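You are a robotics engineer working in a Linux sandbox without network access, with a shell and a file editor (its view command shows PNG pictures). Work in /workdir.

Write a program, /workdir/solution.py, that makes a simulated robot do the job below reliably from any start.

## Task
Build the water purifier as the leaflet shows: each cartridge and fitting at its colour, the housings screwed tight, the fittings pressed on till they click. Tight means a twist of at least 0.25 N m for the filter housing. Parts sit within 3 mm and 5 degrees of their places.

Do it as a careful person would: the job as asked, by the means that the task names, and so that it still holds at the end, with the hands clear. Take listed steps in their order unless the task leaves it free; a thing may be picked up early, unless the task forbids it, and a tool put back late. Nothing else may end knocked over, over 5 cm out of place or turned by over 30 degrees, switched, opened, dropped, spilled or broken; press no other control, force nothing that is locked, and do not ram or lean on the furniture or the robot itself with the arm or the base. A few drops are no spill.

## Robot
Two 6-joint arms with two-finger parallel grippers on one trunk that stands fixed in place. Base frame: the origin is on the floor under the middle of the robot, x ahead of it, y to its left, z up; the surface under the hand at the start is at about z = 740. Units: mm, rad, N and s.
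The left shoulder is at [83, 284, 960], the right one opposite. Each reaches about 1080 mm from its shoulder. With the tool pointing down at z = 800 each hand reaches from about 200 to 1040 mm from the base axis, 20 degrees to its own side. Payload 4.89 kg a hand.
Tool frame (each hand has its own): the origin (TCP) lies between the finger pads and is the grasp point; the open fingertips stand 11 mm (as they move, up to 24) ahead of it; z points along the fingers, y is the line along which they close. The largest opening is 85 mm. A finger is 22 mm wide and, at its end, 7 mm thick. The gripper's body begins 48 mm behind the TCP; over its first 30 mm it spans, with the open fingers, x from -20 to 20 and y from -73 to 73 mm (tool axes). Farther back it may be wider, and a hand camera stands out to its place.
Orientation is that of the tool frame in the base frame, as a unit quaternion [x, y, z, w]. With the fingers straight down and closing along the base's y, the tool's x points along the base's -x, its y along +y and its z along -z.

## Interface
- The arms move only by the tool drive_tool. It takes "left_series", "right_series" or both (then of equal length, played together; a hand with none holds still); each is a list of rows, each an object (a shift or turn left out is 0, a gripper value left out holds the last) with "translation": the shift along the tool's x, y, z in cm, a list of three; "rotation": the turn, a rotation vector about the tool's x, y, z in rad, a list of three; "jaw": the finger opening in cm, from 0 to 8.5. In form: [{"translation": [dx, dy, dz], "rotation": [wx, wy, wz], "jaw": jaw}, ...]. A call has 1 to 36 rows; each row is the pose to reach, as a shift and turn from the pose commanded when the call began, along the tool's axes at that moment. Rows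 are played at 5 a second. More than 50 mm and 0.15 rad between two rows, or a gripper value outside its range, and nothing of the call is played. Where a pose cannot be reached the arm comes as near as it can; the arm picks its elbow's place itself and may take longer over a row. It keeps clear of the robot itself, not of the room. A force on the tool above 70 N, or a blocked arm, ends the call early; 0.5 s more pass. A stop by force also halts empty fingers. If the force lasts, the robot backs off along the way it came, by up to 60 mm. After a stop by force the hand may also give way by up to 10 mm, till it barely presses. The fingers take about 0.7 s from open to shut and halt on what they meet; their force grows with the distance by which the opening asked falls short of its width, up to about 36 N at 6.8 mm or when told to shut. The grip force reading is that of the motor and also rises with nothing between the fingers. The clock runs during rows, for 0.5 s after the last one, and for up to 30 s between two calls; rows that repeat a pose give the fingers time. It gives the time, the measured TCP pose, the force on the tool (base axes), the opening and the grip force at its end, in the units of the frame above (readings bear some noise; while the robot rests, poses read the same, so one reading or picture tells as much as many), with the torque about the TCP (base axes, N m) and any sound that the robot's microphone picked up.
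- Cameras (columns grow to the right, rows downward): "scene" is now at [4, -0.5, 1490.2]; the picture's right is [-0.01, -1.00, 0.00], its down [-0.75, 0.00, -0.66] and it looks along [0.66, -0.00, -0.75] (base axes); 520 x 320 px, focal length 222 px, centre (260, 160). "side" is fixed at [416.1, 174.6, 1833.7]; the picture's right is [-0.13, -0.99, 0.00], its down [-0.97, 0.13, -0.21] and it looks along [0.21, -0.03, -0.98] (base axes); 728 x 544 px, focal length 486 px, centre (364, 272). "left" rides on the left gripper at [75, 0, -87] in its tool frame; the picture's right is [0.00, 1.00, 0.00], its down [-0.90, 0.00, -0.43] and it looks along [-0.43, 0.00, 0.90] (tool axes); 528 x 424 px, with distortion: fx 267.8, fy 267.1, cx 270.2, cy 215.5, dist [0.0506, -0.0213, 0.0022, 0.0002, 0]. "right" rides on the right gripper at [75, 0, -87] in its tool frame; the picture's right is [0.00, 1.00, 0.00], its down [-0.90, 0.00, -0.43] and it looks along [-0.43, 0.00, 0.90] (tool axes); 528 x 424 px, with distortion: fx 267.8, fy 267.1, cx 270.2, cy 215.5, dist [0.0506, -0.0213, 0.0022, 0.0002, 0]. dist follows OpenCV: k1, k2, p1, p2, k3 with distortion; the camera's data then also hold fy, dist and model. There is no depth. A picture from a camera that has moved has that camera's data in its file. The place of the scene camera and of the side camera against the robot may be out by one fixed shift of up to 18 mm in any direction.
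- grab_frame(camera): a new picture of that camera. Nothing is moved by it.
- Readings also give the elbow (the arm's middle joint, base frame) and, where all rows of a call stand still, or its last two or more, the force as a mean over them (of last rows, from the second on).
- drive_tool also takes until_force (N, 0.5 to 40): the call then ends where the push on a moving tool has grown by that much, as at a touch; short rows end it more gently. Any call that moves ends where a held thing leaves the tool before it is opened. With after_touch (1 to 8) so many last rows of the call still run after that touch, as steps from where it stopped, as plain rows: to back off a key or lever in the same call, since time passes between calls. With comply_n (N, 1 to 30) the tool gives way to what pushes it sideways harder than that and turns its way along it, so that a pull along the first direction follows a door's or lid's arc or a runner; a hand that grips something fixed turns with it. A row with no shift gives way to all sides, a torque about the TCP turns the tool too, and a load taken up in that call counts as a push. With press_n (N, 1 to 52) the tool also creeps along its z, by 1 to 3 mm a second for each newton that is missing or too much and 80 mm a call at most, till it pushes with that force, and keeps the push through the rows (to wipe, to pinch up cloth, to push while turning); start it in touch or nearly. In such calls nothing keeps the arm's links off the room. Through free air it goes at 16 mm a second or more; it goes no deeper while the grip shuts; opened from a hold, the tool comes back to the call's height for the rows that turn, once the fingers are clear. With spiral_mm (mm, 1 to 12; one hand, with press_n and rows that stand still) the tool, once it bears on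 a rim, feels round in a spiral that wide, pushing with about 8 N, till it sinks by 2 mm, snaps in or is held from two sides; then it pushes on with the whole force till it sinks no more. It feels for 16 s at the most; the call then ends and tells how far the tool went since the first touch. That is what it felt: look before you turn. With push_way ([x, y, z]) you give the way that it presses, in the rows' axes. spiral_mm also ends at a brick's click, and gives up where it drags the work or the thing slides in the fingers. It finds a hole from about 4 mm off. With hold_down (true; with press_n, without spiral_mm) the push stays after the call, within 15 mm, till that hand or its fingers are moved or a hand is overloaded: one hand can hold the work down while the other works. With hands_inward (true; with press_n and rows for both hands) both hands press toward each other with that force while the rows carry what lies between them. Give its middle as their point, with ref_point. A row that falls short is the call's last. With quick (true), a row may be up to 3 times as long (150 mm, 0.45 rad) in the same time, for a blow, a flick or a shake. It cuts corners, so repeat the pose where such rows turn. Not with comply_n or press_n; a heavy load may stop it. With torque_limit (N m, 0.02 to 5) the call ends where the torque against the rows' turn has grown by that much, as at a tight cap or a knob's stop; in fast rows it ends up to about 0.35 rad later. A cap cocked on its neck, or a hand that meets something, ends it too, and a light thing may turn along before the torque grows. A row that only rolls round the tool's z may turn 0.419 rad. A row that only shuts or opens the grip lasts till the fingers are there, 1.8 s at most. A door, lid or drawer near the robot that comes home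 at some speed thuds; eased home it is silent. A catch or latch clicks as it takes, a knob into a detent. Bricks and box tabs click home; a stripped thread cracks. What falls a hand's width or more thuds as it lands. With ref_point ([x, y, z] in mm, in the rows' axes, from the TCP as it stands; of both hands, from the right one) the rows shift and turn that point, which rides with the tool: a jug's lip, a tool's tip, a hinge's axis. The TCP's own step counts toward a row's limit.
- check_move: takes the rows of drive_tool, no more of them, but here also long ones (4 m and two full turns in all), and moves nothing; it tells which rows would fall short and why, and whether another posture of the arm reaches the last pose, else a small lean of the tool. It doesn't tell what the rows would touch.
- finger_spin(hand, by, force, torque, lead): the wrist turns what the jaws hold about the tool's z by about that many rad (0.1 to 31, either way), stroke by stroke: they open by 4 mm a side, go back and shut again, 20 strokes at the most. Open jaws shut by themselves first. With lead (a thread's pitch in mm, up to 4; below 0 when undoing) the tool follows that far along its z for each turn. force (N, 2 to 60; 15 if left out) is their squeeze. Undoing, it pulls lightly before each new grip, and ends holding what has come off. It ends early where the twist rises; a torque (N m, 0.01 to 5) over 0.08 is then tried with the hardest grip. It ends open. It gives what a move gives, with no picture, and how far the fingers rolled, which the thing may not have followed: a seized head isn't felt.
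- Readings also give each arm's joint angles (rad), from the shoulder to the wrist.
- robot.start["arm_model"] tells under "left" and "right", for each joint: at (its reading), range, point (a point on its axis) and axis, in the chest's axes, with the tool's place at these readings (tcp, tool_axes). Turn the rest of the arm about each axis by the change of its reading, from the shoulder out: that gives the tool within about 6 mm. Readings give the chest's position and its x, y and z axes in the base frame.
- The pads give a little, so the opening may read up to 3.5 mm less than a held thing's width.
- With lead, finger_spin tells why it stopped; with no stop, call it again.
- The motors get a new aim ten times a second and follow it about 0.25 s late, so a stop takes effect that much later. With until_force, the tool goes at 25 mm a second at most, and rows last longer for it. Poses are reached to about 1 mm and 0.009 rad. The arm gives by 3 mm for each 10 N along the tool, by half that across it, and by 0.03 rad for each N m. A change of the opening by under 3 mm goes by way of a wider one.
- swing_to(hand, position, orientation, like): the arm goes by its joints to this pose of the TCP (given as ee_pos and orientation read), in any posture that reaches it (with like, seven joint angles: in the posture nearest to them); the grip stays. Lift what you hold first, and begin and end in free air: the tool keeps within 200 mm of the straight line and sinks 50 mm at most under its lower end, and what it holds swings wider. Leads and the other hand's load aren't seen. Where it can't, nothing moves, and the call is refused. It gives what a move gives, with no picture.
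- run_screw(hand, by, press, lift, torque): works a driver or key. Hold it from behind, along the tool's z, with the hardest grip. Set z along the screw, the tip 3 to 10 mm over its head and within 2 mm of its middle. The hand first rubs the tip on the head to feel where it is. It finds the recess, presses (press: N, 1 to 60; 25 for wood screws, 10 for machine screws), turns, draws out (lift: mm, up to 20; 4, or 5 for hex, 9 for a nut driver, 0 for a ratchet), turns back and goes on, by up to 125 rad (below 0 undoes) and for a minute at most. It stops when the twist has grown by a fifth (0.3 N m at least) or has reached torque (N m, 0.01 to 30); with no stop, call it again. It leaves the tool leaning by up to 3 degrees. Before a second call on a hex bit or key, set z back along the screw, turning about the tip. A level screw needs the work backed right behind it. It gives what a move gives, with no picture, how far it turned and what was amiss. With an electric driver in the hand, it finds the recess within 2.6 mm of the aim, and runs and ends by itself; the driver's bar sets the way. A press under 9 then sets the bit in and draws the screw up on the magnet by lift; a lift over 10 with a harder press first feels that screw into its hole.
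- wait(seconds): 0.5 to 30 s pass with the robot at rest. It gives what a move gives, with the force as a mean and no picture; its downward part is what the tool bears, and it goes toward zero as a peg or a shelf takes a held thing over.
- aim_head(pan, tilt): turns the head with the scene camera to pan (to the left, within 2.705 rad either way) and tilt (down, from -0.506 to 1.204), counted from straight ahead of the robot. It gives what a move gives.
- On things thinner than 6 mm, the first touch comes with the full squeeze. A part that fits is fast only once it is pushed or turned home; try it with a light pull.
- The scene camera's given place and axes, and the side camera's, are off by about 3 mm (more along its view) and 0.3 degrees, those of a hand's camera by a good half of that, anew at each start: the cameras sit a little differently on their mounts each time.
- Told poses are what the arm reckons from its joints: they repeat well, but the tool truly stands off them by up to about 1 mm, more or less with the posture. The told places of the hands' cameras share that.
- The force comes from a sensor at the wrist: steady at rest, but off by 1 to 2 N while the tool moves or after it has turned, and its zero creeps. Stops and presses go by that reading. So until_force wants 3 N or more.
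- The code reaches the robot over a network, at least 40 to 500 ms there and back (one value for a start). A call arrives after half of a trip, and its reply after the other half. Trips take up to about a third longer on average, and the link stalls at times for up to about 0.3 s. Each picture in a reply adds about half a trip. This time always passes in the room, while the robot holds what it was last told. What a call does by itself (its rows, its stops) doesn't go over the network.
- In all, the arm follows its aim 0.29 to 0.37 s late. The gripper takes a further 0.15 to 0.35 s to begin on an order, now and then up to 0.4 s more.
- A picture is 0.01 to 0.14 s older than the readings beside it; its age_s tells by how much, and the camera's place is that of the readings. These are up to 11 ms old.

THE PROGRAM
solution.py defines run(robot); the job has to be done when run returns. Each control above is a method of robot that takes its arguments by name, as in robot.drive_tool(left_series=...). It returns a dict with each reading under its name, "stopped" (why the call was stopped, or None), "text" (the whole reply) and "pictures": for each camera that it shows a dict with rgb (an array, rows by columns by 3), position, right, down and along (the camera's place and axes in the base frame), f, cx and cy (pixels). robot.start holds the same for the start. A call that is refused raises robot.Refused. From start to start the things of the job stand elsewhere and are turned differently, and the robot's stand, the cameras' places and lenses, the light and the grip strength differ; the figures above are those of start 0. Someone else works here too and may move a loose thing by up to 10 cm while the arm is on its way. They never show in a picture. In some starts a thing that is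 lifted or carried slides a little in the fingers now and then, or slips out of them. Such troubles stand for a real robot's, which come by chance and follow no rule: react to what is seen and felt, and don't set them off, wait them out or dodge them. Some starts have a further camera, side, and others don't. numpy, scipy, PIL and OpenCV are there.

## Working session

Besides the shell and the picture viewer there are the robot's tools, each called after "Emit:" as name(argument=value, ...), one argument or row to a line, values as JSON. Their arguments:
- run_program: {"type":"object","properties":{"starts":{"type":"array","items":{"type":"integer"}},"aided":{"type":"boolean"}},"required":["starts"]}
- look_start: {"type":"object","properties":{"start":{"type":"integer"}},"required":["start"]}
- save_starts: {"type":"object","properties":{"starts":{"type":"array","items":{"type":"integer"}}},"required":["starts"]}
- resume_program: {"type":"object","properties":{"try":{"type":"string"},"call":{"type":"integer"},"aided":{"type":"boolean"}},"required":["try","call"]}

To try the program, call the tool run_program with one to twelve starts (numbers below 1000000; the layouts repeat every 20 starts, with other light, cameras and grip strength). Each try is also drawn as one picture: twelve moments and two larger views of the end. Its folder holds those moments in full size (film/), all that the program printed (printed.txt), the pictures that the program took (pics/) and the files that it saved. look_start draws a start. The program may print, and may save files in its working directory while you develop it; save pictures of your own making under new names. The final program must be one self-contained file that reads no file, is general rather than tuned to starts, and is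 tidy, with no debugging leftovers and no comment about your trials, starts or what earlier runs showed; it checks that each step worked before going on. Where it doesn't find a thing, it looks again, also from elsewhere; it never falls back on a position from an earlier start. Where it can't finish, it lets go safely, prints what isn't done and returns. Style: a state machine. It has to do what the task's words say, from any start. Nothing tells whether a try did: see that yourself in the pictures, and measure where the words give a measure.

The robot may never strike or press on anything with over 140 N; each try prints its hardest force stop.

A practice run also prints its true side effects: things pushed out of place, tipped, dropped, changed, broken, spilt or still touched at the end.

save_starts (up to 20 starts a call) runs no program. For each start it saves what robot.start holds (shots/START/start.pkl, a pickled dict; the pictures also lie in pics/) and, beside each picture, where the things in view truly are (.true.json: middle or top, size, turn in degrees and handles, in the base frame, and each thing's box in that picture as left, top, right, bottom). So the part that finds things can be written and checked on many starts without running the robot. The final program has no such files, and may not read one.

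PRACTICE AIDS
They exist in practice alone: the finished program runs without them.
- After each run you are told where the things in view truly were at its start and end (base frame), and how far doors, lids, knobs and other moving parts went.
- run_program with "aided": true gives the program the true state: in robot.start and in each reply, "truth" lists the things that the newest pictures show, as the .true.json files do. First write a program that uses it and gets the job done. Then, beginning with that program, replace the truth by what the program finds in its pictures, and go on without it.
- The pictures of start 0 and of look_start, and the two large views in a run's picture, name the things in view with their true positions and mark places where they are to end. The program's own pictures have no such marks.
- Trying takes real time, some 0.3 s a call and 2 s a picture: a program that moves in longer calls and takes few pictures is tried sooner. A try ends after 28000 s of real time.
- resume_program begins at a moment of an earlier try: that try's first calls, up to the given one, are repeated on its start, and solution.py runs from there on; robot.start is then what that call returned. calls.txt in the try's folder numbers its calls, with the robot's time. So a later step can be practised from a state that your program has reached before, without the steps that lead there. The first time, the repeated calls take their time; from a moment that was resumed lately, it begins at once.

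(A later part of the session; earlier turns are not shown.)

```bash
cd /workdir && cat src/12_colours.py src/15_parts.py src/20_grip.py
```

```text
# ------------------------------------------------------------------ colours
# A colour tells for each pixel of a view, from 0 to 1, how much the pixel looks like it.

def ramp(value, zero, one):
    return np.clip((value - zero) / (one - zero), 0, 1)


def hue_colour(hue, spread, pale, full):
    """Hue and spread are in degrees; pale and full are the saturations that give 0 and 1."""
    def colour(view):
        off = abs((view.hue - hue + 180) % 360 - 180)
        return ramp(off, spread + 8, spread) * ramp(view.saturation, pale, full)
    return colour


def black(view):
    return ramp(view.light, 0.7, 0.45) * ramp(view.saturation, 0.24, 0.12)


def relief(view):
    """By what share each pixel's red, green and blue exceed those of its surroundings."""
    around = cv2.medianBlur(np.clip(view.rgb * 128, 0, 255).astype(np.uint8), 45) / np.float32(128)
    return (view.rgb - around) / around.mean(-1, keepdims=True).clip(0.3)


def bright(view):
    return ramp(relief(view).min(-1), 0.1, 0.3)


def chrome(view):
    """Thin mirroring metal has no colour of its own, but differs from what lies around it."""
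    return ramp(contrast(relief(view), np.zeros(3, np.float32)), 0.06, 0.2)


orange = hue_colour(-50, 12, 0.15, 0.4)
red = hue_colour(-6, 14, 0.12, 0.3)
gold = hue_colour(-85, 18, 0.08, 0.25)
cream = hue_colour(-78, 16, 0.05, 0.1)
green = hue_colour(-148, 10, 0.12, 0.3)
teal = hue_colour(-173, 12, 0.06, 0.12)
blue = hue_colour(132, 20, 0.15, 0.35)
pale_blue = hue_colour(138, 24, 0.05, 0.11)
brown = hue_colour(-52, 20, 0.1, 0.18)


# ------------------------------------------------------------------ the kit

DECK = 32.0
BOSS_TOP = DECK + 12
BOSS_X = (-84.5, 0.0, 84.5)
BOSS_Y = 30.2
PEG_X = (-98.7, -34.25, 34.25, 98.7)
PEG_Y = -40.2
TABLE_HALF_WIDTH = 700.0
TRAY_HALF = np.array([158.0, 142.0])
TRAY_FLOOR = 4.0
TRAY_RIM = 14.0
RAIL_TOP = 12.7
CARD = turn(deg(30) * Y)


@dataclass(frozen=True)
class Grip:
    """Where the fingers may take a part: round a point, with their tips `beyond` mm past it."""
    point: tuple
    width: float
    beyond: float
    headings: tuple = tuple(range(0, 360, 15))


@dataclass(eq=False)
class Kind:
    """A sort of thing.  Its spots (colour, points, weight) are what a search looks for; its rests
    are the turns, in degrees, that take it from upright into each pose in which it can lie;
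    its heading is within `sweep` degrees of straight ahead."""
    name: str
    body: Body
    spots: list = ()
    rests: tuple = ()
    grips: tuple = ()
    round: bool = True
    sweep: float = 180

    def resting(self):
        for rotvec in (0 * Y, *self.rests):
            pose = turn(deg(rotvec))
            middle = apply(pose, self.body.middle) * rotvec.any()
            yield shift(-middle[:2], -apply(pose, self.body.points)[:, 2].min()) @ pose


def hoops(radius, *heights, count=6):
    return np.vstack([radius * circle(count) + height * Z for height in heights])


def table_kind():
    """The origin is in the middle of the top's front edge; the floor shows before it and on its right."""
    def border(out):
        corner = np.array([-out, -TABLE_HALF_WIDTH - out, 0])
        return np.vstack([spaced(corner, corner + 1100 * Y, 70), spaced(corner, corner + 400 * X, 40)])

    outline = oblong_mark(shift(1000, 0, 0), 1000, TABLE_HALF_WIDTH, (-1, 0, 1.3), 15)
    near = (outline.rows[:, 0] < 400) & (outline.rows[:, 1] < 400)
    top = Block((0, -TABLE_HALF_WIDTH, -30), (900, TABLE_HALF_WIDTH, 0))
    spots = [(brown, border(8), 1), (brown, border(-8), -1)]
    return Kind("table", Body([top], [Mark(outline.rows[near], Z)]), spots, round=False, sweep=15)


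def base_kind():
    on_white = (-0.7, 0, -0.3)
    solids = [Block((-127, -67, 0), (127, 67, DECK - 1))]
    for x, tint in zip(BOSS_X, ((0, 0.3, -1), DARK, on_white)):
        at = shift(x, BOSS_Y, 0)
        solids.append(Turned([(23, DECK), (23, BOSS_TOP)], None, at))
        solids.append(Turned([(5.7, BOSS_TOP), (5.7, DECK + 26), (4.7, DECK + 27)], tint, at))
    solids += [Turned([(5, DECK), (5, DECK + 14)], None, shift(x, PEG_Y, 0)) for x in PEG_X]
    tints = ((-0.8, -0.3, 0.3), (0, -0.2, -0.8), (0, -0.5, -0.5), DARK)
    marks = [disc_mark(np.array([x, PEG_Y, DECK]), 13, tint) for x, tint in zip(PEG_X, tints)]
    marks += [oblong_mark(shift(x, -9, DECK), 18, 4.3, tint, 2) for x, tint in zip(BOSS_X[1:], (DARK, on_white))]
    marks.append(oblong_mark(shift(0, 0, DECK - 1.1), 127.7, 67.7, LIGHT, 8))
    spots = [(colour, hoops(9, DECK, count=4) + (x, PEG_Y, 0), 0.25) for x, colour in zip(PEG_X, (blue, gold, red))]
    spots.append((green, spaced((70, -9, DECK), (100, -9, DECK), 10), 0.25))
    return Kind("base", Body(solids, marks), spots, round=False)


def leaflet_kind():
    solids = [Block((-2, -212, 0), (8, 212, 306), CARD), Block((0, -212, 0), (190, 212, 8))]
    outline = oblong_mark(CARD @ shift(0, 0, 155.5) @ turn(-np.pi / 2 * Y), 148.5, 210, ANY, 8)
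    icons = ((orange, [(77, 180)]), (red, [(-166, 180), (-148, 44), (-147, 138)]), (blue, [(76, 95), (-93, 44)]),
             (pale_blue, [(-100, 72), (-134, 72), (-168, 72)]))
    spots = [(colour, apply(CARD, [(0, *place) for place in places]), 0.25) for colour, places in icons]
    return Kind("leaflet", Body(solids, [outline]), spots, round=False, sweep=45)


def tray_kind():
    (a, b), solids = TRAY_HALF, []
    for side in (np.eye(4), turn(np.pi * Z)):
        solids += [Block((a - 5, -b, 0), (a, b, TRAY_RIM), side), Block((-a, b - 5, 0), (a, b, TRAY_RIM), side)]
    inner, outer = (oblong_mark(shift(0, 0, TRAY_RIM), a + d, b + d, ANY, 55).rows[:, :3] for d in (-8, 10))
    outline = oblong_mark(shift(0, 0, TRAY_RIM - 1), a, b, TEAL, 8)
    return Kind("tray", Body(solids, [outline]), [(teal, inner, 1), (teal, outer, -1)], round=False, sweep=90)


def ring_kind():
    body = Body([Turned([(24.7, 0), (28.7, 0), (29.75, 1.8), (28.7, 3.6), (24.7, 3.6), (23.7, 1.8)], DARK, hollow=True)])
    spots = [(black, hoops(26.7, 2, count=16), 1.3), (black, hoops(13, 2), -0.7), (black, hoops(38, 2), -0.6)]
    return Kind("sealing ring", body, spots, grips=(Grip((0, 0, 1.8), 59, 3.8), Grip((0, 0, 1.8), 59, 0.8)))


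def cartridge_kind(name, tint, colour):
    body = Body([Turned([(19.65, 0), (19.65, 90.6)], tint)], [disc_mark(90.6 * Z, 6.5, DARK)])
    spots = [(colour, hoops(16, 6, 32, 58, 86), 1), (colour, hoops(32, 102), -0.5)]
    return Kind(f"{name} cartridge", body, spots, (90 * Y,), (Grip((0, 0, 74), 39, 13),))


def bung_kind():
    body = Body([Turned([(4.5, 0), (5.4, 1), (5.4, 10.3)], ORANGE),
                 Turned([(11.75, 10.3), (11.75, 19.9), (11.3, 20.4)], ORANGE)])
    spots = [(orange, np.vstack([hoops(9, 12, 19), hoops(3, 2, count=3)]), 1), (orange, hoops(22, 18), -0.8)]
    return Kind("top bung", body, spots, (90 * Y, 180 * Y), (Grip((0, 0, 15.3), 23.5, 3.5),))


def housing_kind():
    bands = [band_mark(28.9, 14, Z, BLUE), band_mark(28.9, 95.5, -Z, BLUE), band_mark(28.9, 112.4, Z, BLUE)]
    body = Body([Turned([(28.9, 0), (28.9, 112.9), (26.6, 115.2)], BLUE)], bands)
    spots = [(pale_blue, hoops(25, 5, 40, 75, 110), 1), (pale_blue, hoops(42, 128), -0.5)]
    return Kind("filter housing", body, spots, (90 * Y,), (Grip((0, 0, 101), 58, 14),))


def knob_kind():
    body = Body([Turned([(9, 0), (9, 13.5)], RED), Turned([(13.6, 13.5), (13.6, 25.5), (11.5, 27.6)], RED)],
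                [disc_mark(0 * Z, 5.5, DARK, -Z)])
    spots = [(red, np.vstack([hoops(11, 15, 26), hoops(6, 2, count=4)]), 1)]
    return Kind("tap knob", body, spots, (85 * Y, 180 * Y), (Grip((0, 0, 20), 27.5, 6),))


def gauge_kind():
    body = Body([Turned([(8.7, 0), (8.7, 16.8)], YELLOW), Turned([(17.15, 16.8), (17.15, 29.7)], YELLOW)],
                [disc_mark(29.7 * Z, 15.05, (-0.3, 0, 1)), disc_mark(0 * Z, 5.5, DARK, -Z)])
    spots = [(gold, np.vstack([hoops(15.5, 18, 27, count=8), hoops(6, 2, count=4)]), 1),
             (bright, hoops(9, 30), 0.4), (gold, hoops(30, 27), -0.6), (bright, hoops(26, 30), -0.4)]
    return Kind("pressure gauge", body, spots, (65 * Y, 180 * Y), (Grip((0, 0, 23), 34, 6),))


def elbow_kind():
    nozzle = shift(0, 0, 23.9) @ turn(-np.pi / 2 * Y)
    body = Body([Turned([(9.25, 0), (9.25, 30.3), (6.75, 32.8)], BLUE),
                 Turned([(6.83, 0), (6.83, 20.1)], BLUE, nozzle), Turned([(5.5, 20.1), (5.5, 23.2)], None, nozzle)])
    spots = [(blue, np.vstack([hoops(6, 3, 28, count=4), apply(nozzle, hoops(3, 17, count=4))]), 1)]
    grips = (Grip((-7, 0, 23), 32.4, 8, (90, 270)), Grip((0, 0, 23), 18.5, 8, (0, 180)))
    return Kind("inlet elbow", body, spots, (90 * X, -90 * X, -50 * Y, 180 * Y), grips, round=False)


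def spout_kind():
    a = np.linspace(0, np.pi, 34)
    arc = np.stack([0 * a, 30 * np.cos(a) - 30, 97.2 + 30 * np.sin(a)], 1)
    line = np.vstack([spaced(37.4 * Z, arc[0], 3), arc, spaced(arc[-1], arc[-1] - 12 * Z, 3)])
    body = Body([Turned([(9.5, 0), (9.5, 33.4), (5.5, 37.4)], ANY), Tube(line, 3.9)])
    beside = np.vstack([line[19::8] + side * X for side in (-14, 14)])
    spots = [(chrome, np.vstack([line[::3], 10 * Z, 25 * Z]), 1), (chrome, beside, -0.8)]
    grips = (Grip((0, -7, 104), 7.9, 18, (90, 270)), Grip((0, 0, 70), 7.9, 4, (0, 180)))
    return Kind("spout", body, spots, (90 * Y, -90 * Y), grips, round=False)


TABLE, BASE, LEAFLET, TRAY = table_kind(), base_kind(), leaflet_kind(), tray_kind()
RING, BUNG, HOUSING = ring_kind(), bung_kind(), housing_kind()
CARTRIDGES = (cartridge_kind("sediment", CREAM, cream), cartridge_kind("carbon", DARK, black),
              cartridge_kind("membrane", GREEN, green))
ELBOW, GAUGE, KNOB, SPOUT = FITTINGS = elbow_kind(), gauge_kind(), knob_kind(), spout_kind()
KIT = {HOUSING: 3, **dict.fromkeys(CARTRIDGES, 1), KNOB: 1, BUNG: 3, GAUGE: 1, ELBOW: 1, RING: 3, SPOUT: 1}


@dataclass(eq=False)
class Thing:
    kind: Kind
    pose: np.ndarray
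    mounted: bool = False

    @property
    def middle(self):
        return apply(self.pose, self.kind.body.middle)

    @property
    def upright(self):
        return self.pose[2, 2] > 0.95

    def pieces(self):
        return [apply(self.pose, piece) for piece in self.kind.body.pieces]

    def distance(self, points, limit):
        """The distance of points from the thing, as far as it is under the limit."""
        body, local = self.kind.body, apply(inverse(self.pose), points)
        near = (abs(local - body.middle) < body.half + np.expand_dims(limit, -1)).all(-1)
        distances = np.zeros(near.shape) + limit
        if near.any():
            distances[near] = np.minimum(distances[near], body.distance(local[near]))
        return distances

# ------------------------------------------------------------------ the gripper and the arm

CAMERA_MOUNT = np.array([[0, -0.9026, -0.4304, 75], [1, 0, 0, 0], [0, -0.4304, 0.9026, -87.3], [0, 0, 0, 1]])
FINGERS_DOWN = turn(np.pi * Y)
WIDEST = 85.0


def tip_ahead(opening):
    """How far the fingertips stand ahead of the TCP; they move on an arc."""
    return np.sqrt(57.5 ** 2 - (opening / 2 - 5.7) ** 2) - 33


def finger_pieces(opening):
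    """The fingers, their links and the palm as convex pieces in the tool frame."""
    gap, tip = opening / 2, tip_ahead(opening)
    knee = (62 + 0.11 * opening, -57 - 0.26 * opening)
    outlines = [
        (11, [(gap, tip), (gap + 7, tip), (gap + 13, tip - 12), (gap + 14, tip - 40), (gap, tip - 40)]),
        (14, [(gap + 1, tip - 38), (gap + 15, tip - 38), (gap + 30, tip - 47), (knee[0] + 3, knee[1]),
              (knee[0] - 10, knee[1] - 6), (gap + 1, tip - 48)]),
        (20, [(gap + 2, tip - 41), (gap + 13, tip - 41), (gap + 14, tip - 48), (22, -92), (7, -88)]),
        (14, [(0, -50), (16, -50), (28, -60), (0, -60)]),
        (30, [(0, -67), (30, -67), (38, -95), (0, -95)])]
    return [np.array([(x, side * y, z) for x in (-half, half) for y, z in outline], float)
            for half, outline in outlines for side in (-1, 1)]


def pads_body():
    """The outlines of the wide open fingertips as the hand's own camera sees them."""
    gap, tip = 42.6, tip_ahead(85.2)
    lines = (((11, gap + 1.5, tip - 3.7), (11, gap + 6, tip - 3.7), Z),
             ((-6, gap, tip - 0.5), (8, gap, tip - 0.5), -Y),
             ((-10.7, gap, tip - 7), (-10.7, gap, tip - 33), -Y),
             ((11, gap + 6.6, tip - 1.5), (11, gap + 6.6, tip - 7), Y))
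    rows = [edge_rows(spaced(a, b, 0.7) * side, unit(np.subtract(b, a)) * side, out * side, DARK)
            for a, b, out in lines for side in ((1, -1, 1), (1, 1, 1))]
    return Body([Block((-1, -1, -1), (1, 1, 1))], [Mark(np.vstack(rows), unit(X - Z))])


PADS = pads_body()
```

```bash
cd /workdir && cat src/30_view.py src/35_find.py
```

```text
# ------------------------------------------------------------------ pictures and fitting

def straightened(picture):
    """A picture's pixels without the lens's distortion, the mask of those that exist, and its lens."""
    lens = np.array([[picture["f"], 0, picture["cx"]], [0, picture.get("fy", picture["f"]), picture["cy"]], [0, 0, 1]])
    rgb = picture["rgb"].astype(np.float32)
    maps = cv2.initUndistortRectifyMap(lens, np.array(picture.get("dist", np.zeros(5))), None, lens,
                                       rgb.shape[1::-1], cv2.CV_32FC1)
    exists = cv2.remap(np.ones(rgb.shape[:2], np.uint8), *maps, cv2.INTER_NEAREST)
    return cv2.remap(rgb, *maps, cv2.INTER_CUBIC, borderMode=cv2.BORDER_REPLICATE), exists, lens


def grown(mask, by):
    return cv2.dilate(mask, np.ones((2 * by + 1, 2 * by + 1), np.uint8), borderValue=1)


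class View:
    """A hand camera's picture.  Once balanced, its colours are such that the table is about (1, 1, 1)."""

    def __init__(self, picture, tool, opening, mount):
        rgb, exists, self.lens = straightened(picture)
        self.rgb = cv2.GaussianBlur(rgb, (0, 0), 0.7)
        self.tool = tool
        self.remount(mount)
        fingers = self.cover([apply(tool, piece) for piece in finger_pieces(opening)])
        self.free = 1 - grown(fingers | (1 - exists), 3)
        self.hue = self.saturation = self.light = None

    def remount(self, mount):
        pose = self.tool @ mount
        self.eye, self.matrix = pose[:3, 3], self.lens @ inverse(pose)[:3]

    def balance(self, white):
        self.rgb /= white.astype(np.float32)
        logs = np.log(self.rgb.clip(0) + 0.04)
        reds, blues = logs[..., 0] - logs[..., 1], logs[..., 2] - logs[..., 1]
        self.hue, self.saturation = np.degrees(np.arctan2(blues, reds)), np.hypot(reds, blues)
        self.light = self.rgb.mean(-1)

    def project(self, points):
        q = apply(self.matrix, points)
        return q[..., :2] / np.maximum(q[..., 2:], 1)

    def sample(self, image, pixels):
        flat = pixels.reshape(-1, 2).astype(np.float32)
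        grid = np.resize(flat, (len(flat) // 1024 + 1, 1024, 2))
        values = cv2.remap(image, grid, None, cv2.INTER_LINEAR)
        return values.reshape(-1, *image.shape[2:])[:len(flat)].reshape(pixels.shape[:-1] + image.shape[2:])

    def shows(self, points):
        return self.sample(self.free, self.project(points)) > 0

    def cover(self, pieces):
        mask = np.zeros(self.rgb.shape[:2], np.uint8)
        for piece in pieces:
            corners = np.round(np.clip(self.project(piece), -3000, 3000) * 8).astype(np.int32)
            cv2.fillConvexPoly(mask, cv2.convexHull(corners), 1, shift=3)
        return mask

    def normals(self, rows):
        """The pixels of edge rows and their outward normals in the picture."""
        pixels = self.project(rows[:, :3])
        along = self.project(rows[:, :3] + 0.2 * rows[:, 3:6]) - pixels
        normals = unit(np.stack([along[:, 1], -along[:, 0]], 1))
        out = self.project(rows[:, :3] + 0.2 * rows[:, 6:9]) - pixels
        return pixels, normals * np.where((normals * out).sum(1) < 0, -1, 1)[:, None]


def table_white(views, table):
    """The commonest colour on the table top, which is the table's own grey."""
    points = np.mgrid[500:1100:10, -650:650:10, table:table + 1].reshape(3, -1).T
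    pixels = np.vstack([view.sample(view.rgb, view.project(points))[view.shows(points)] for view in views])
    chroma = np.log(pixels.clip(1))
    chroma -= chroma.mean(1, keepdims=True)
    mode = np.median(chroma, 0)
    for share in (50, 40, 30, 30):
        apart = np.linalg.norm(chroma - mode, axis=1)
        alike = apart <= np.percentile(apart, share)
        mode = np.median(chroma[alike], 0)
    return np.exp(mode) * np.median(pixels[alike])


@dataclass
class Match:
    """A body's edge points beside the edges that a view shows for them."""
    view: View
    points: np.ndarray
    normals: np.ndarray
    found: np.ndarray
    weights: np.ndarray

    def errors(self, pose):
        return ((self.view.project(apply(pose, self.points)) - self.found) * self.normals).sum(1)


def contrast(step, tints):
    """How well colour steps from inside to outside suit their tints."""
    grey = step.mean(-1, keepdims=True)
    untinted = np.sqrt(grey[..., 0] ** 2 + 2 * ((step - grey) ** 2).sum(-1))
    return np.where(tints.any(-1), (step * tints).sum(-1), untinted)


def hidden_by(things, points, eye):
    sight = points + np.arange(2, 170, 6)[:, None, None] * unit(eye - points)
    hidden = np.zeros(len(points), bool)
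    for thing in things:
        hidden |= thing.distance(sight, 2).min(0) < 1
    return hidden


def match_edges(view, body, pose, reach, others=(), masked=True):
    rows = body.edges(apply(inverse(pose), view.eye))
    if masked:
        points = apply(pose, rows[:, :3])
        rows = rows[view.shows(points) & ~hidden_by(others, points, view.eye)]
    pixels, normals = view.normals(moved_edges(pose, rows))
    offsets = np.arange(-reach - 1.5, reach + 1.6, 0.5)
    line = pixels[:, None] + offsets[:, None] * normals[:, None]
    aside = normals[:, None, ::-1] * (1, -1)
    colours = view.sample(view.rgb, np.array([line - aside, line, line + aside])).mean(0)
    response = contrast(colours[:, :-4] - colours[:, 4:], rows[:, None, 9:])
    offsets, middle = offsets[3:-3], response[:, 1:-1]
    peaks = np.where((middle >= response[:, :-2]) & (middle >= response[:, 2:]), middle, 0)
    best = (peaks / (1 + (offsets / reach) ** 2)).argmax(1)
    index = np.arange(len(rows))
    before, top, after = (response[index, best + k] for k in range(3))
    where = offsets[best] + np.clip(0.25 * (after - before) / np.maximum(2 * top - before - after, 1e-6), -0.5, 0.5)
    weights = np.clip((peaks[index, best] - 0.025) / 0.06, 0, 1)
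    return Match(view, rows[:, :3], normals, pixels + where[:, None] * normals, weights)


def robust_step(errors_of, weights, spread, stiffness, strayed):
    """One Gauss-Newton solution that discounts outliers and is held near zero by a stiffness."""
    count = len(stiffness)
    errors = errors_of(np.zeros(count))
    slopes = np.stack([(errors_of(1e-3 * e) - errors) / 1e-3 for e in np.eye(count)], 1)
    step = np.zeros(count)
    for _ in range(6):
        weighted = slopes.T * weights / (1 + ((errors + slopes @ step) / spread) ** 2)
        step = -np.linalg.solve(weighted @ slopes + np.diag(stiffness), weighted @ errors + stiffness * strayed)
    return step


def freedom(shifts=(), turns=()):
    """The ways in which a fit may move a body: a step of 1 is 1 mm or 1 degree."""
    return np.array([[*v, 0, 0, 0] for v in shifts] + [[0, 0, 0, *deg(v)] for v in turns])


def fit(body, pose, views, ways, reaches=(6, 4, 2.5, 2), others=()):
    """Moves a body onto its edges in the views; gives the pose and the share of edges found there."""
    pivot = apply(pose, body.middle)
    total = np.zeros(len(ways))

    def pose_at(amounts):
        move = amounts @ ways
        return shift(pivot + move[:3]) @ turn(move[3:]) @ shift(-pivot) @ pose

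    for reach in reaches:
        matches = [match_edges(view, body, pose_at(total), reach, others) for view in views]
        weights = np.concatenate([m.weights for m in matches])
        if len(weights) < 12:
            return pose, 0.0

        def errors_of(step):
            return np.concatenate([m.errors(pose_at(total + step)) for m in matches])

        total = total + robust_step(errors_of, weights, reach / 4, np.full(len(ways), 0.02), total)
    return pose_at(total), float(np.mean(weights * np.exp(-0.5 * errors_of(0) ** 2)))


def calibrate(views, base):
    """Finds how a camera sits on its hand from views of the base and of the fingertips."""
    def arrange(amounts):
        mount = shift(amounts[:3]) @ CAMERA_MOUNT @ turn(deg(amounts[3:6]))
        for view in views:
            view.remount(mount)
        return mount, shift(amounts[6:9]) @ base @ turn(deg(amounts[9]) * Z)

    total = np.zeros(10)
    stiffness = np.array([0.3] * 3 + [30] * 3 + [0.001] * 4)
    for reach in (9, 6, 4, 2, 2):
        pose = arrange(total)[1]
        on_base = [match_edges(view, BASE.body, pose, reach) for view in views]
        on_pads = [match_edges(view, PADS, view.tool, reach, masked=False) for view in views]
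        weights = np.concatenate([m.weights for m in on_base + on_pads])

        def errors_of(step):
            pose = arrange(total + step)[1]
            return np.concatenate([m.errors(pose) for m in on_base] + [m.errors(m.view.tool) for m in on_pads])

        total = total + robust_step(errors_of, weights, reach / 4, stiffness, total)
    return *arrange(total), float(np.mean(weights * np.exp(-0.5 * errors_of(0) ** 2)))



# ------------------------------------------------------------------ finding things

class Search:
    """Lays views over each other, level by level, on a grid over a stretch of the table."""

    def __init__(self, views, low, high, cell, known=()):
        self.views, self.low, self.cell = views, np.array(low, float), cell
        self.size = tuple(np.ceil((np.array(high) - low) / cell).astype(int))
        self.points = np.dstack([*(self.low[:, None, None] + cell * np.indices(self.size)), np.zeros(self.size)])
        self.open = [view.free.astype(np.float32) for view in views]
        self.colours, self.levels = {}, {}
        for thing in known:
            self.leave_out(thing)

    def leave_out(self, thing):
        for view, unexplained in zip(self.views, self.open):
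            unexplained[grown(view.cover(thing.pieces()), 2) > 0] = 0
        self.levels.clear()

    def level(self, colour, z):
        """For each cell at height z, how much the views agree that it has the colour."""
        z = 3 * round(z / 3)
        if colour not in self.colours:
            self.colours[colour] = [colour(view).astype(np.float32) for view in self.views]
        if (colour, z) not in self.levels:
            cells = np.array([[0, self.cell, self.low[0]], [self.cell, 0, self.low[1]], [0, 0, z], [0, 0, 1]])
            sums = sum(cv2.warpPerspective(cv2.merge([likeness * unexplained, unexplained]), view.matrix @ cells,
                                           self.size[::-1], flags=cv2.INTER_LINEAR | cv2.WARP_INVERSE_MAP)
                       for view, likeness, unexplained in zip(self.views, self.colours[colour], self.open))
            self.levels[colour, z] = sums[..., 0] / (sums[..., 1] + 0.3)
        return self.levels[colour, z]

    def scores(self, kind, pose):
        """How well the kind's spots suit the views when the pose is shifted to each cell."""
        total = np.zeros(self.size, np.float32)
        for colour, points, weight in kind.spots:
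            for point in apply(pose, points):
                steps = np.round(point[:2] / self.cell).astype(int)
                here, there = ([slice(max(0, k), max(0, n + min(0, k))) for k, n in zip(way * steps, self.size)]
                               for way in (-1, 1))
                total[tuple(here)] += np.float32(weight / len(points)) * self.level(colour, point[2])[tuple(there)]
        return total

    def guesses(self, kind, rest, count, allowed=True):
        """The best allowed cells and headings for a thing that rests in this way, with their scores."""
        spread = max(np.linalg.norm(apply(rest, points)[:, :2], axis=1).max() for _, points, _ in kind.spots)
        step = min(30, 100 * self.cell / spread) if has_heading(kind, rest) else 360
        poses = [turn(deg(angle) * Z) @ rest for angle in np.arange(-kind.sweep, kind.sweep, step)]
        best, which = np.full(self.size, -1, np.float32), np.zeros(self.size, int)
        for k, pose in enumerate(poses):
            scores = self.scores(kind, pose)
            which[scores > best] = k
            best = np.maximum(best, scores)
        best *= allowed
        for _ in range(count):
            cell = np.unravel_index(best.argmax(), self.size)
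            yield best[cell], shift(self.points[cell]) @ poses[which[cell]]
            cv2.circle(best, (int(cell[1]), int(cell[0])), int(max(spread, 20) / self.cell), -1, -1)


def has_heading(kind, pose):
    return not kind.round or bool(abs(pose[2, 2]) < 0.95)


def variants(kind, pose):
    """A guessed pose, and the turns of it that colour alone cannot tell from it."""
    step = 360
    if has_heading(kind, pose):
        step = 90 if kind.body.extent < 30 else 180 if kind is HOUSING else 360
    middle = apply(pose, kind.body.middle)
    return [shift(middle) @ turn(deg(angle) * Z) @ shift(-middle) @ pose for angle in range(0, 360, step)]


def measure(kind, pose, views, others, reaches=(5, 3, 2)):
    """Fits a resting thing to the nearest views that show it."""
    if kind in KIT:
        views = [view for view in views if view.shows(apply(pose, kind.body.points[::7])).mean() > 0.4]
        views = sorted(views, key=lambda view: np.linalg.norm(view.eye - pose[:3, 3]))[:4]
    if not views:
        return pose, 0.0
    return fit(kind.body, pose, views, freedom([X, Y], [Z] * has_heading(kind, pose)), reaches, others)


class Scene:
    """What stands where on the table."""

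    def __init__(self):
        self.level = 740.0
        self.table = None
        self.things = []

    def all(self, kind):
        return [thing for thing in self.things if thing.kind is kind]

    def loose(self, kind):
        return [thing for thing in self.all(kind) if not thing.mounted]

    def besides(self, *things):
        return [thing for thing in self.things if thing not in things]

    def margin(self, points):
        """How far points are inside the table's edges."""
        local = apply(inverse(self.table), points)
        return np.minimum(local[..., 0], TABLE_HALF_WIDTH - abs(local[..., 1]))

    def on_tray(self, points, inside):
        return np.any([(abs(apply(inverse(tray.pose), points)[..., :2]) < TRAY_HALF - inside).all(-1)
                       for tray in self.all(TRAY)], axis=0)

    def floor(self, points):
        return self.level + TRAY_FLOOR * self.on_tray(points, 3)

    def settled(self, kind, pose):
        """The pose, lowered or raised till the part rests on the table or on a tray."""
        floor = self.floor(apply(pose, kind.body.middle))
        return shift(0, 0, floor - apply(pose, kind.body.points)[:, 2].min()) @ pose

    def furniture(self, kind, search):
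        """The pose of a large thing, or None."""
        fits = [measure(kind, pose, search.views, self.things, (8, 4, 2))
                for score, pose in search.guesses(kind, shift(0, 0, self.level), 2) if score > 0.3]
        pose, quality = max(fits, key=lambda entry: entry[1], default=(None, 0))
        return pose if quality > 0.3 else None

    def readings(self, kind, search, rests):
        """The poses that a part may have by the search's views, each with its merit and its quality."""
        guesses = []
        for rest, raised in rests:
            propped = raised or kind is SPOUT and rest[2, 2] > 0.95
            allowed = self.on_tray(search.points, 25) if propped else self.margin(search.points) > 0
            start = shift(0, 0, self.level + max(raised, 2)) @ rest
            for score, pose in search.guesses(kind, start, 8 if kind is SPOUT else 3, allowed):
                guesses.append((score, pose if raised else self.settled(kind, pose)))
        enough = 0.6 * max([0.4] + [score for score, _ in guesses])
        for score, pose in guesses:
            for start in variants(kind, pose) if score >= enough else ():
                fitted, quality = measure(kind, start, search.views, self.things)
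                yield quality + 0.5 * score + 0.1 * (pose[2, 2] > 0.95), quality, fitted

    def discover(self, kind, search, report=None):
        """Adds the part of this kind that the search shows best, if it shows one."""
        for tray in self.all(TRAY) if kind is SPOUT else ():
            search.leave_out(tray)
        standing, *tipped = [(rest, 0) for rest in kind.resting()]
        found = list(self.readings(kind, search, [standing] + [(np.eye(4), RAIL_TOP)] * (kind is RING)))
        if kind.body.extent < 30 or all(quality < 0.5 for _, quality, _ in found):
            found += self.readings(kind, search, tipped)
        if report is not None:
            report.extend(sorted(found, key=lambda entry: -entry[0]))
        _, quality, pose = max(found, key=lambda entry: entry[0], default=(0, 0, None))
        if quality < 0.35:
            return None
        self.things.append(Thing(kind, pose))
        search.leave_out(self.things[-1])
        return self.things[-1]
```

```bash
cd /workdir && cat dev/lib.py dev/data.py dev/t6.py dev/xlib2.py
```

```text
import glob,pickle,sys,os,time
_src=''.join(open(f).read() for f in sorted(glob.glob('/workdir/src/[0-9]*.py')))
open('/tmp/_sol.py','w').write(_src)
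exec(compile(_src,'/tmp/_sol.py','exec'))
np.set_printoptions(precision=2,suppress=True,linewidth=170)
def toolpose(l,h):
    T=np.eye(4); T[:3,:3]=Rotation.from_quat(l[h+'_orientation']).as_matrix(); T[:3,3]=l[h+'_ee_pos']; return T
def loadv(f,h,mount=CAMERA_MOUNT,white=None):
    p=pickle.load(open(f,'rb')); T=toolpose(p['last'],h)
    if white is None: white=np.array([104,108,104.]) if h=='left' else np.array([116,118,116.])
    v=View(p,T,p['last'][h+'_width'],mount); v.balance(white); return v
def show(v,items=(),box=None,size=None,zoom=3,mask=False,label=None):
    """items: (body,pose)"""
    im=np.clip(v.rgb[:,:,::-1]*135,0,255).astype(np.uint8)
    if mask: im[v.free==0,2]=140
    if box is None and items and size:
        uv=np.vstack([v.project(apply(p,b.points)) for b,p in items]); c=(uv.min(0)+uv.max(0))/2; s=(uv.max(0)-uv.min(0)).max()/2*1.15+6
        box=(c[0]-s,c[1]-s,c[0]+s,c[1]+s)
    if box is None: box=(0,0,im.shape[1],im.shape[0])
    if size: zoom=size/(box[2]-box[0])
    W,H=(size,size) if size else (int((box[2]-box[0])*zoom),int((box[3]-box[1])*zoom))
    M=np.array([[-zoom,0,box[2]*zoom],[0,-zoom,box[3]*zoom]],float)
    im=cv2.warpAffine(im,M,(W,H),flags=cv2.INTER_CUBIC)
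    for b,p in items:
        rows=b.edges(apply(inverse(p),v.eye))
        for u in v.project(apply(p,rows[:,:3])):
            q=np.clip(M@[*u,1],-5000,5000); cv2.circle(im,(int(q[0]*8),int(q[1]*8)),8,(0,255,255),-1,cv2.LINE_AA,3)
    if label: cv2.putText(im,label,(3,14),0,.5,(255,0,255),1,cv2.LINE_AA)
    return im
def sheet(ims,cols,f='/workdir/pics/a.png'):
    ims=list(ims); ims+=[ims[0]*0]*(-len(ims)%cols)
    cv2.imwrite(f,np.vstack([np.hstack(ims[i:i+cols]) for i in range(0,len(ims),cols)]))
from lib import *
def sdir(s): return glob.glob(f'/workdir/runs/00[89]_start{s}')[0]
def raw(s): return [(h,pickle.load(open(f'{sdir(s)}/s{h[0]}{k}.pkl','rb'))) for k in range(4) for h in ('left','right')]
def truth_all(s):
    out=[]
    for h,p in raw(s):
        for t in p['truth']:
            if not any(o['name']==t['name'] and np.linalg.norm(np.subtract(o['centre'],t['centre']))<5 for o in out): out.append(t)
    return out
def views(s,cal=False):
    vs=[View(p,toolpose(p['last'],h),85,CAMERA_MOUNT) for h,p in raw(s)]
    for k in (0,1):
        w=table_white(vs[k::2],740)
        for v in vs[k::2]: v.balance(w)
    if cal:
        f=f'/tmp/cal{s}.pkl'
        if not os.path.exists(f):
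            t=[t for t in truth_all(s) if 'base' in t['name']][0]; P=shift(*t['centre'][:2],740)@turn(deg(t['yaw'])*Z)
            pickle.dump([calibrate(vs[k::2],P) for k in (0,1)],open(f,'wb'))
        for k,c in enumerate(pickle.load(open(f,'rb'))):
            for v in vs[k::2]: v.remount(c[0])
    return vs
from data import *
LO,HI=(280,-800),(1150,800)
def survey(s,verbose=True):
    vs=views(s,True); t0=time.time(); sc=Scene(); T=truth_all(s); o=[]
    S=Search(vs,(250,-900),(1150,900),5); sc.table=sc.furniture(TABLE,S); o.append(f"table {sc.table[:2,3].round()} {np.degrees(heading(sc.table[:,0])):.1f}")
    for kind in (BASE,LEAFLET,TRAY,TRAY):
        sc.things.append(Thing(kind,sc.furniture(kind,S))); S.leave_out(sc.things[-1])
    o.append(f"leaf {sc.things[1].pose[:2,3].round()}")
    S=Search(vs,LO,HI,3,sc.things[:2])
    for kind,n in KIT.items():
        for k in range(n):
            rep=[]; t=sc.discover(kind,S,rep)
            nm=kind.name.split()[-1 if 'cart' not in kind.name else 0][:4]
            if t is None: o.append(f'{nm} MISS {[round(r[1],2) for r in rep[:1]]}'); continue
            tt=min([x for x in T if x['name']==kind.name],key=lambda x:np.linalg.norm(x['centre']-t.middle),default=None)
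            tilt=np.degrees(np.arccos(np.clip(t.pose[2,2],-1,1)))
            alt=[r[0] for r in rep if abs(r[2][2,2]-t.pose[2,2])>.1 or abs(r[2][2,3]-t.pose[2,3])>5]
            e=np.linalg.norm(tt['centre']-t.middle) if tt else 0
            bad=tt and (e>5 or abs(tilt-tt['tilt'])>15 or kind is ELBOW and abs(wrap(heading(t.pose[:,0])-deg(tt['yaw'])))>.15)
            o.append(f"{nm[:2]} {rep[0][1]*100:.0f}"+(f"/{(rep[0][0]-alt[0])*100:.0f}" if alt else '')+(f' BAD e{e:.0f} t{tilt:.0f}' if bad else '')+(f" {apply(inverse(min(sc.all(TRAY),key=lambda r:r.pose[1,3]).pose),t.pose[:3,3])[:2].round()} {np.degrees(heading(t.pose[:,0])):.0f} t{tilt:.0f}" if kind is SPOUT else ''))
    if verbose: print(s,f'{time.time()-t0:.0f}s',' '.join(o),flush=True)
    return sc,vs
def one(s):
    sc,vs=survey(s); pickle.dump([(t.kind.name,t.pose) for t in sc.things],open(f'/workdir/dev/scene{s}.pkl','wb'))
if __name__=='__main__':
    from multiprocessing import Pool
    cv2.setNumThreads(1)
    Pool(2).map(one,[int(a) for a in sys.argv[1:]] or range(21,41),1)
import numpy as np, cv2, pickle, time, os
from scipy.spatial.transform import Rotation as Rot
np.set_printoptions(precision=2,suppress=True,linewidth=160)
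DOWN=np.array([[-1,0,0],[0,1,0],[0,0,-1.]])
CAMP=np.array([75.6,0,-87.2]); CAMA=np.array([-0.431,0,0.902])
def Rz(d): return Rot.from_euler('z',d,degrees=True).as_matrix()
def Ry(d): return Rot.from_euler('y',d,degrees=True).as_matrix()
def Rx(d): return Rot.from_euler('x',d,degrees=True).as_matrix()
class XX:
    def __init__(s,robot):
        s.r=robot; s.last=robot.start; s.n=0; s.shots={}
    def pose(s,h):
        return np.array(s.last[h+'_ee_pos']),Rot.from_quat(s.last[h+'_orientation']).as_matrix()
    def call(s,name,**k):
        o=getattr(s.r,name)(**k)
        if 'left_ee_pos' in o: s.last=o
        return o
    def move(s,h,p,R=None,jaw=None,step=40,rstep=0.14,hold=0,**k):
        p0,R0=s.pose(h); R=R0 if R is None else R
        d=R0.T@(np.array(p,float)-p0); w=Rot.from_matrix(R0.T@R).as_rotvec()
        n=int(max(1,np.ceil(np.linalg.norm(d)/step),np.ceil(np.linalg.norm(w)/rstep)))
        rows=[]
        for i in list(range(1,min(n,36-hold)+1))+[min(n,36-hold)]*hold:
            r={'translation':list(d*i/n/10),'rotation':list(w*i/n)}
            if jaw is not None: r['jaw']=jaw/10
            rows.append(r)
        o=s.call('drive_tool',**{h+'_series':rows},**k)
        if n>36-hold and not o['stopped']: return s.move(h,p,R,jaw,step,rstep,hold,**k)
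        if o['stopped']: print('STOP',o['stopped'])
        return o
    def rel(s,h,d=(0,0,0),w=(0,0,0),n=1,jaw=None,hold=0,**k):
        p0,R0=s.pose(h); d=R0.T@np.array(d,float); w=R0.T@np.array(w,float); rows=[]
        for i in list(range(1,n+1))+[n]*hold:
            r={'translation':list(d*i/n/10),'rotation':list(w*i/n)}
            if jaw is not None: r['jaw']=jaw/10
            rows.append(r)
        return s.call('drive_tool',**{h+'_series':rows},**k)
    def jaw(s,h,j): return s.call('drive_tool',**{h+'_series':[{'jaw':j/10}]})
    def view(s,h,pt,R,dist,**k):
        cam=np.array(pt,float)-R@CAMA*dist
        return s.move(h,cam-R@CAMP,R,**k)
    def shot(s,cam,name):
        o=s.call('grab_frame',camera=cam); p=o['pictures'][cam]
        cv2.imwrite(name+'.png',p['rgb'][:,:,::-1])
        p=dict(p); p['truth']=o.get('truth'); p['last']={k:v for k,v in s.last.items() if k!='pictures'}
        pickle.dump(p,open(name+'.pkl','wb'))
        return o
    def say(s,o,h,tag=''):
        t=[l for l in o['text'].split('\n') if not l.startswith(('left_','right_','chest','head pan','t:'))]
        print(f"[{tag}] t={o.get('t')} p={o.get(h+'_ee_pos')} F={o.get(h+'_ft_force')} T={o.get(h+'_wrist_torque')} w={o.get(h+'_width')} g={o.get(h+'_finger_force')} stop={o['stopped']} |",' | '.join(t)[:700])
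```

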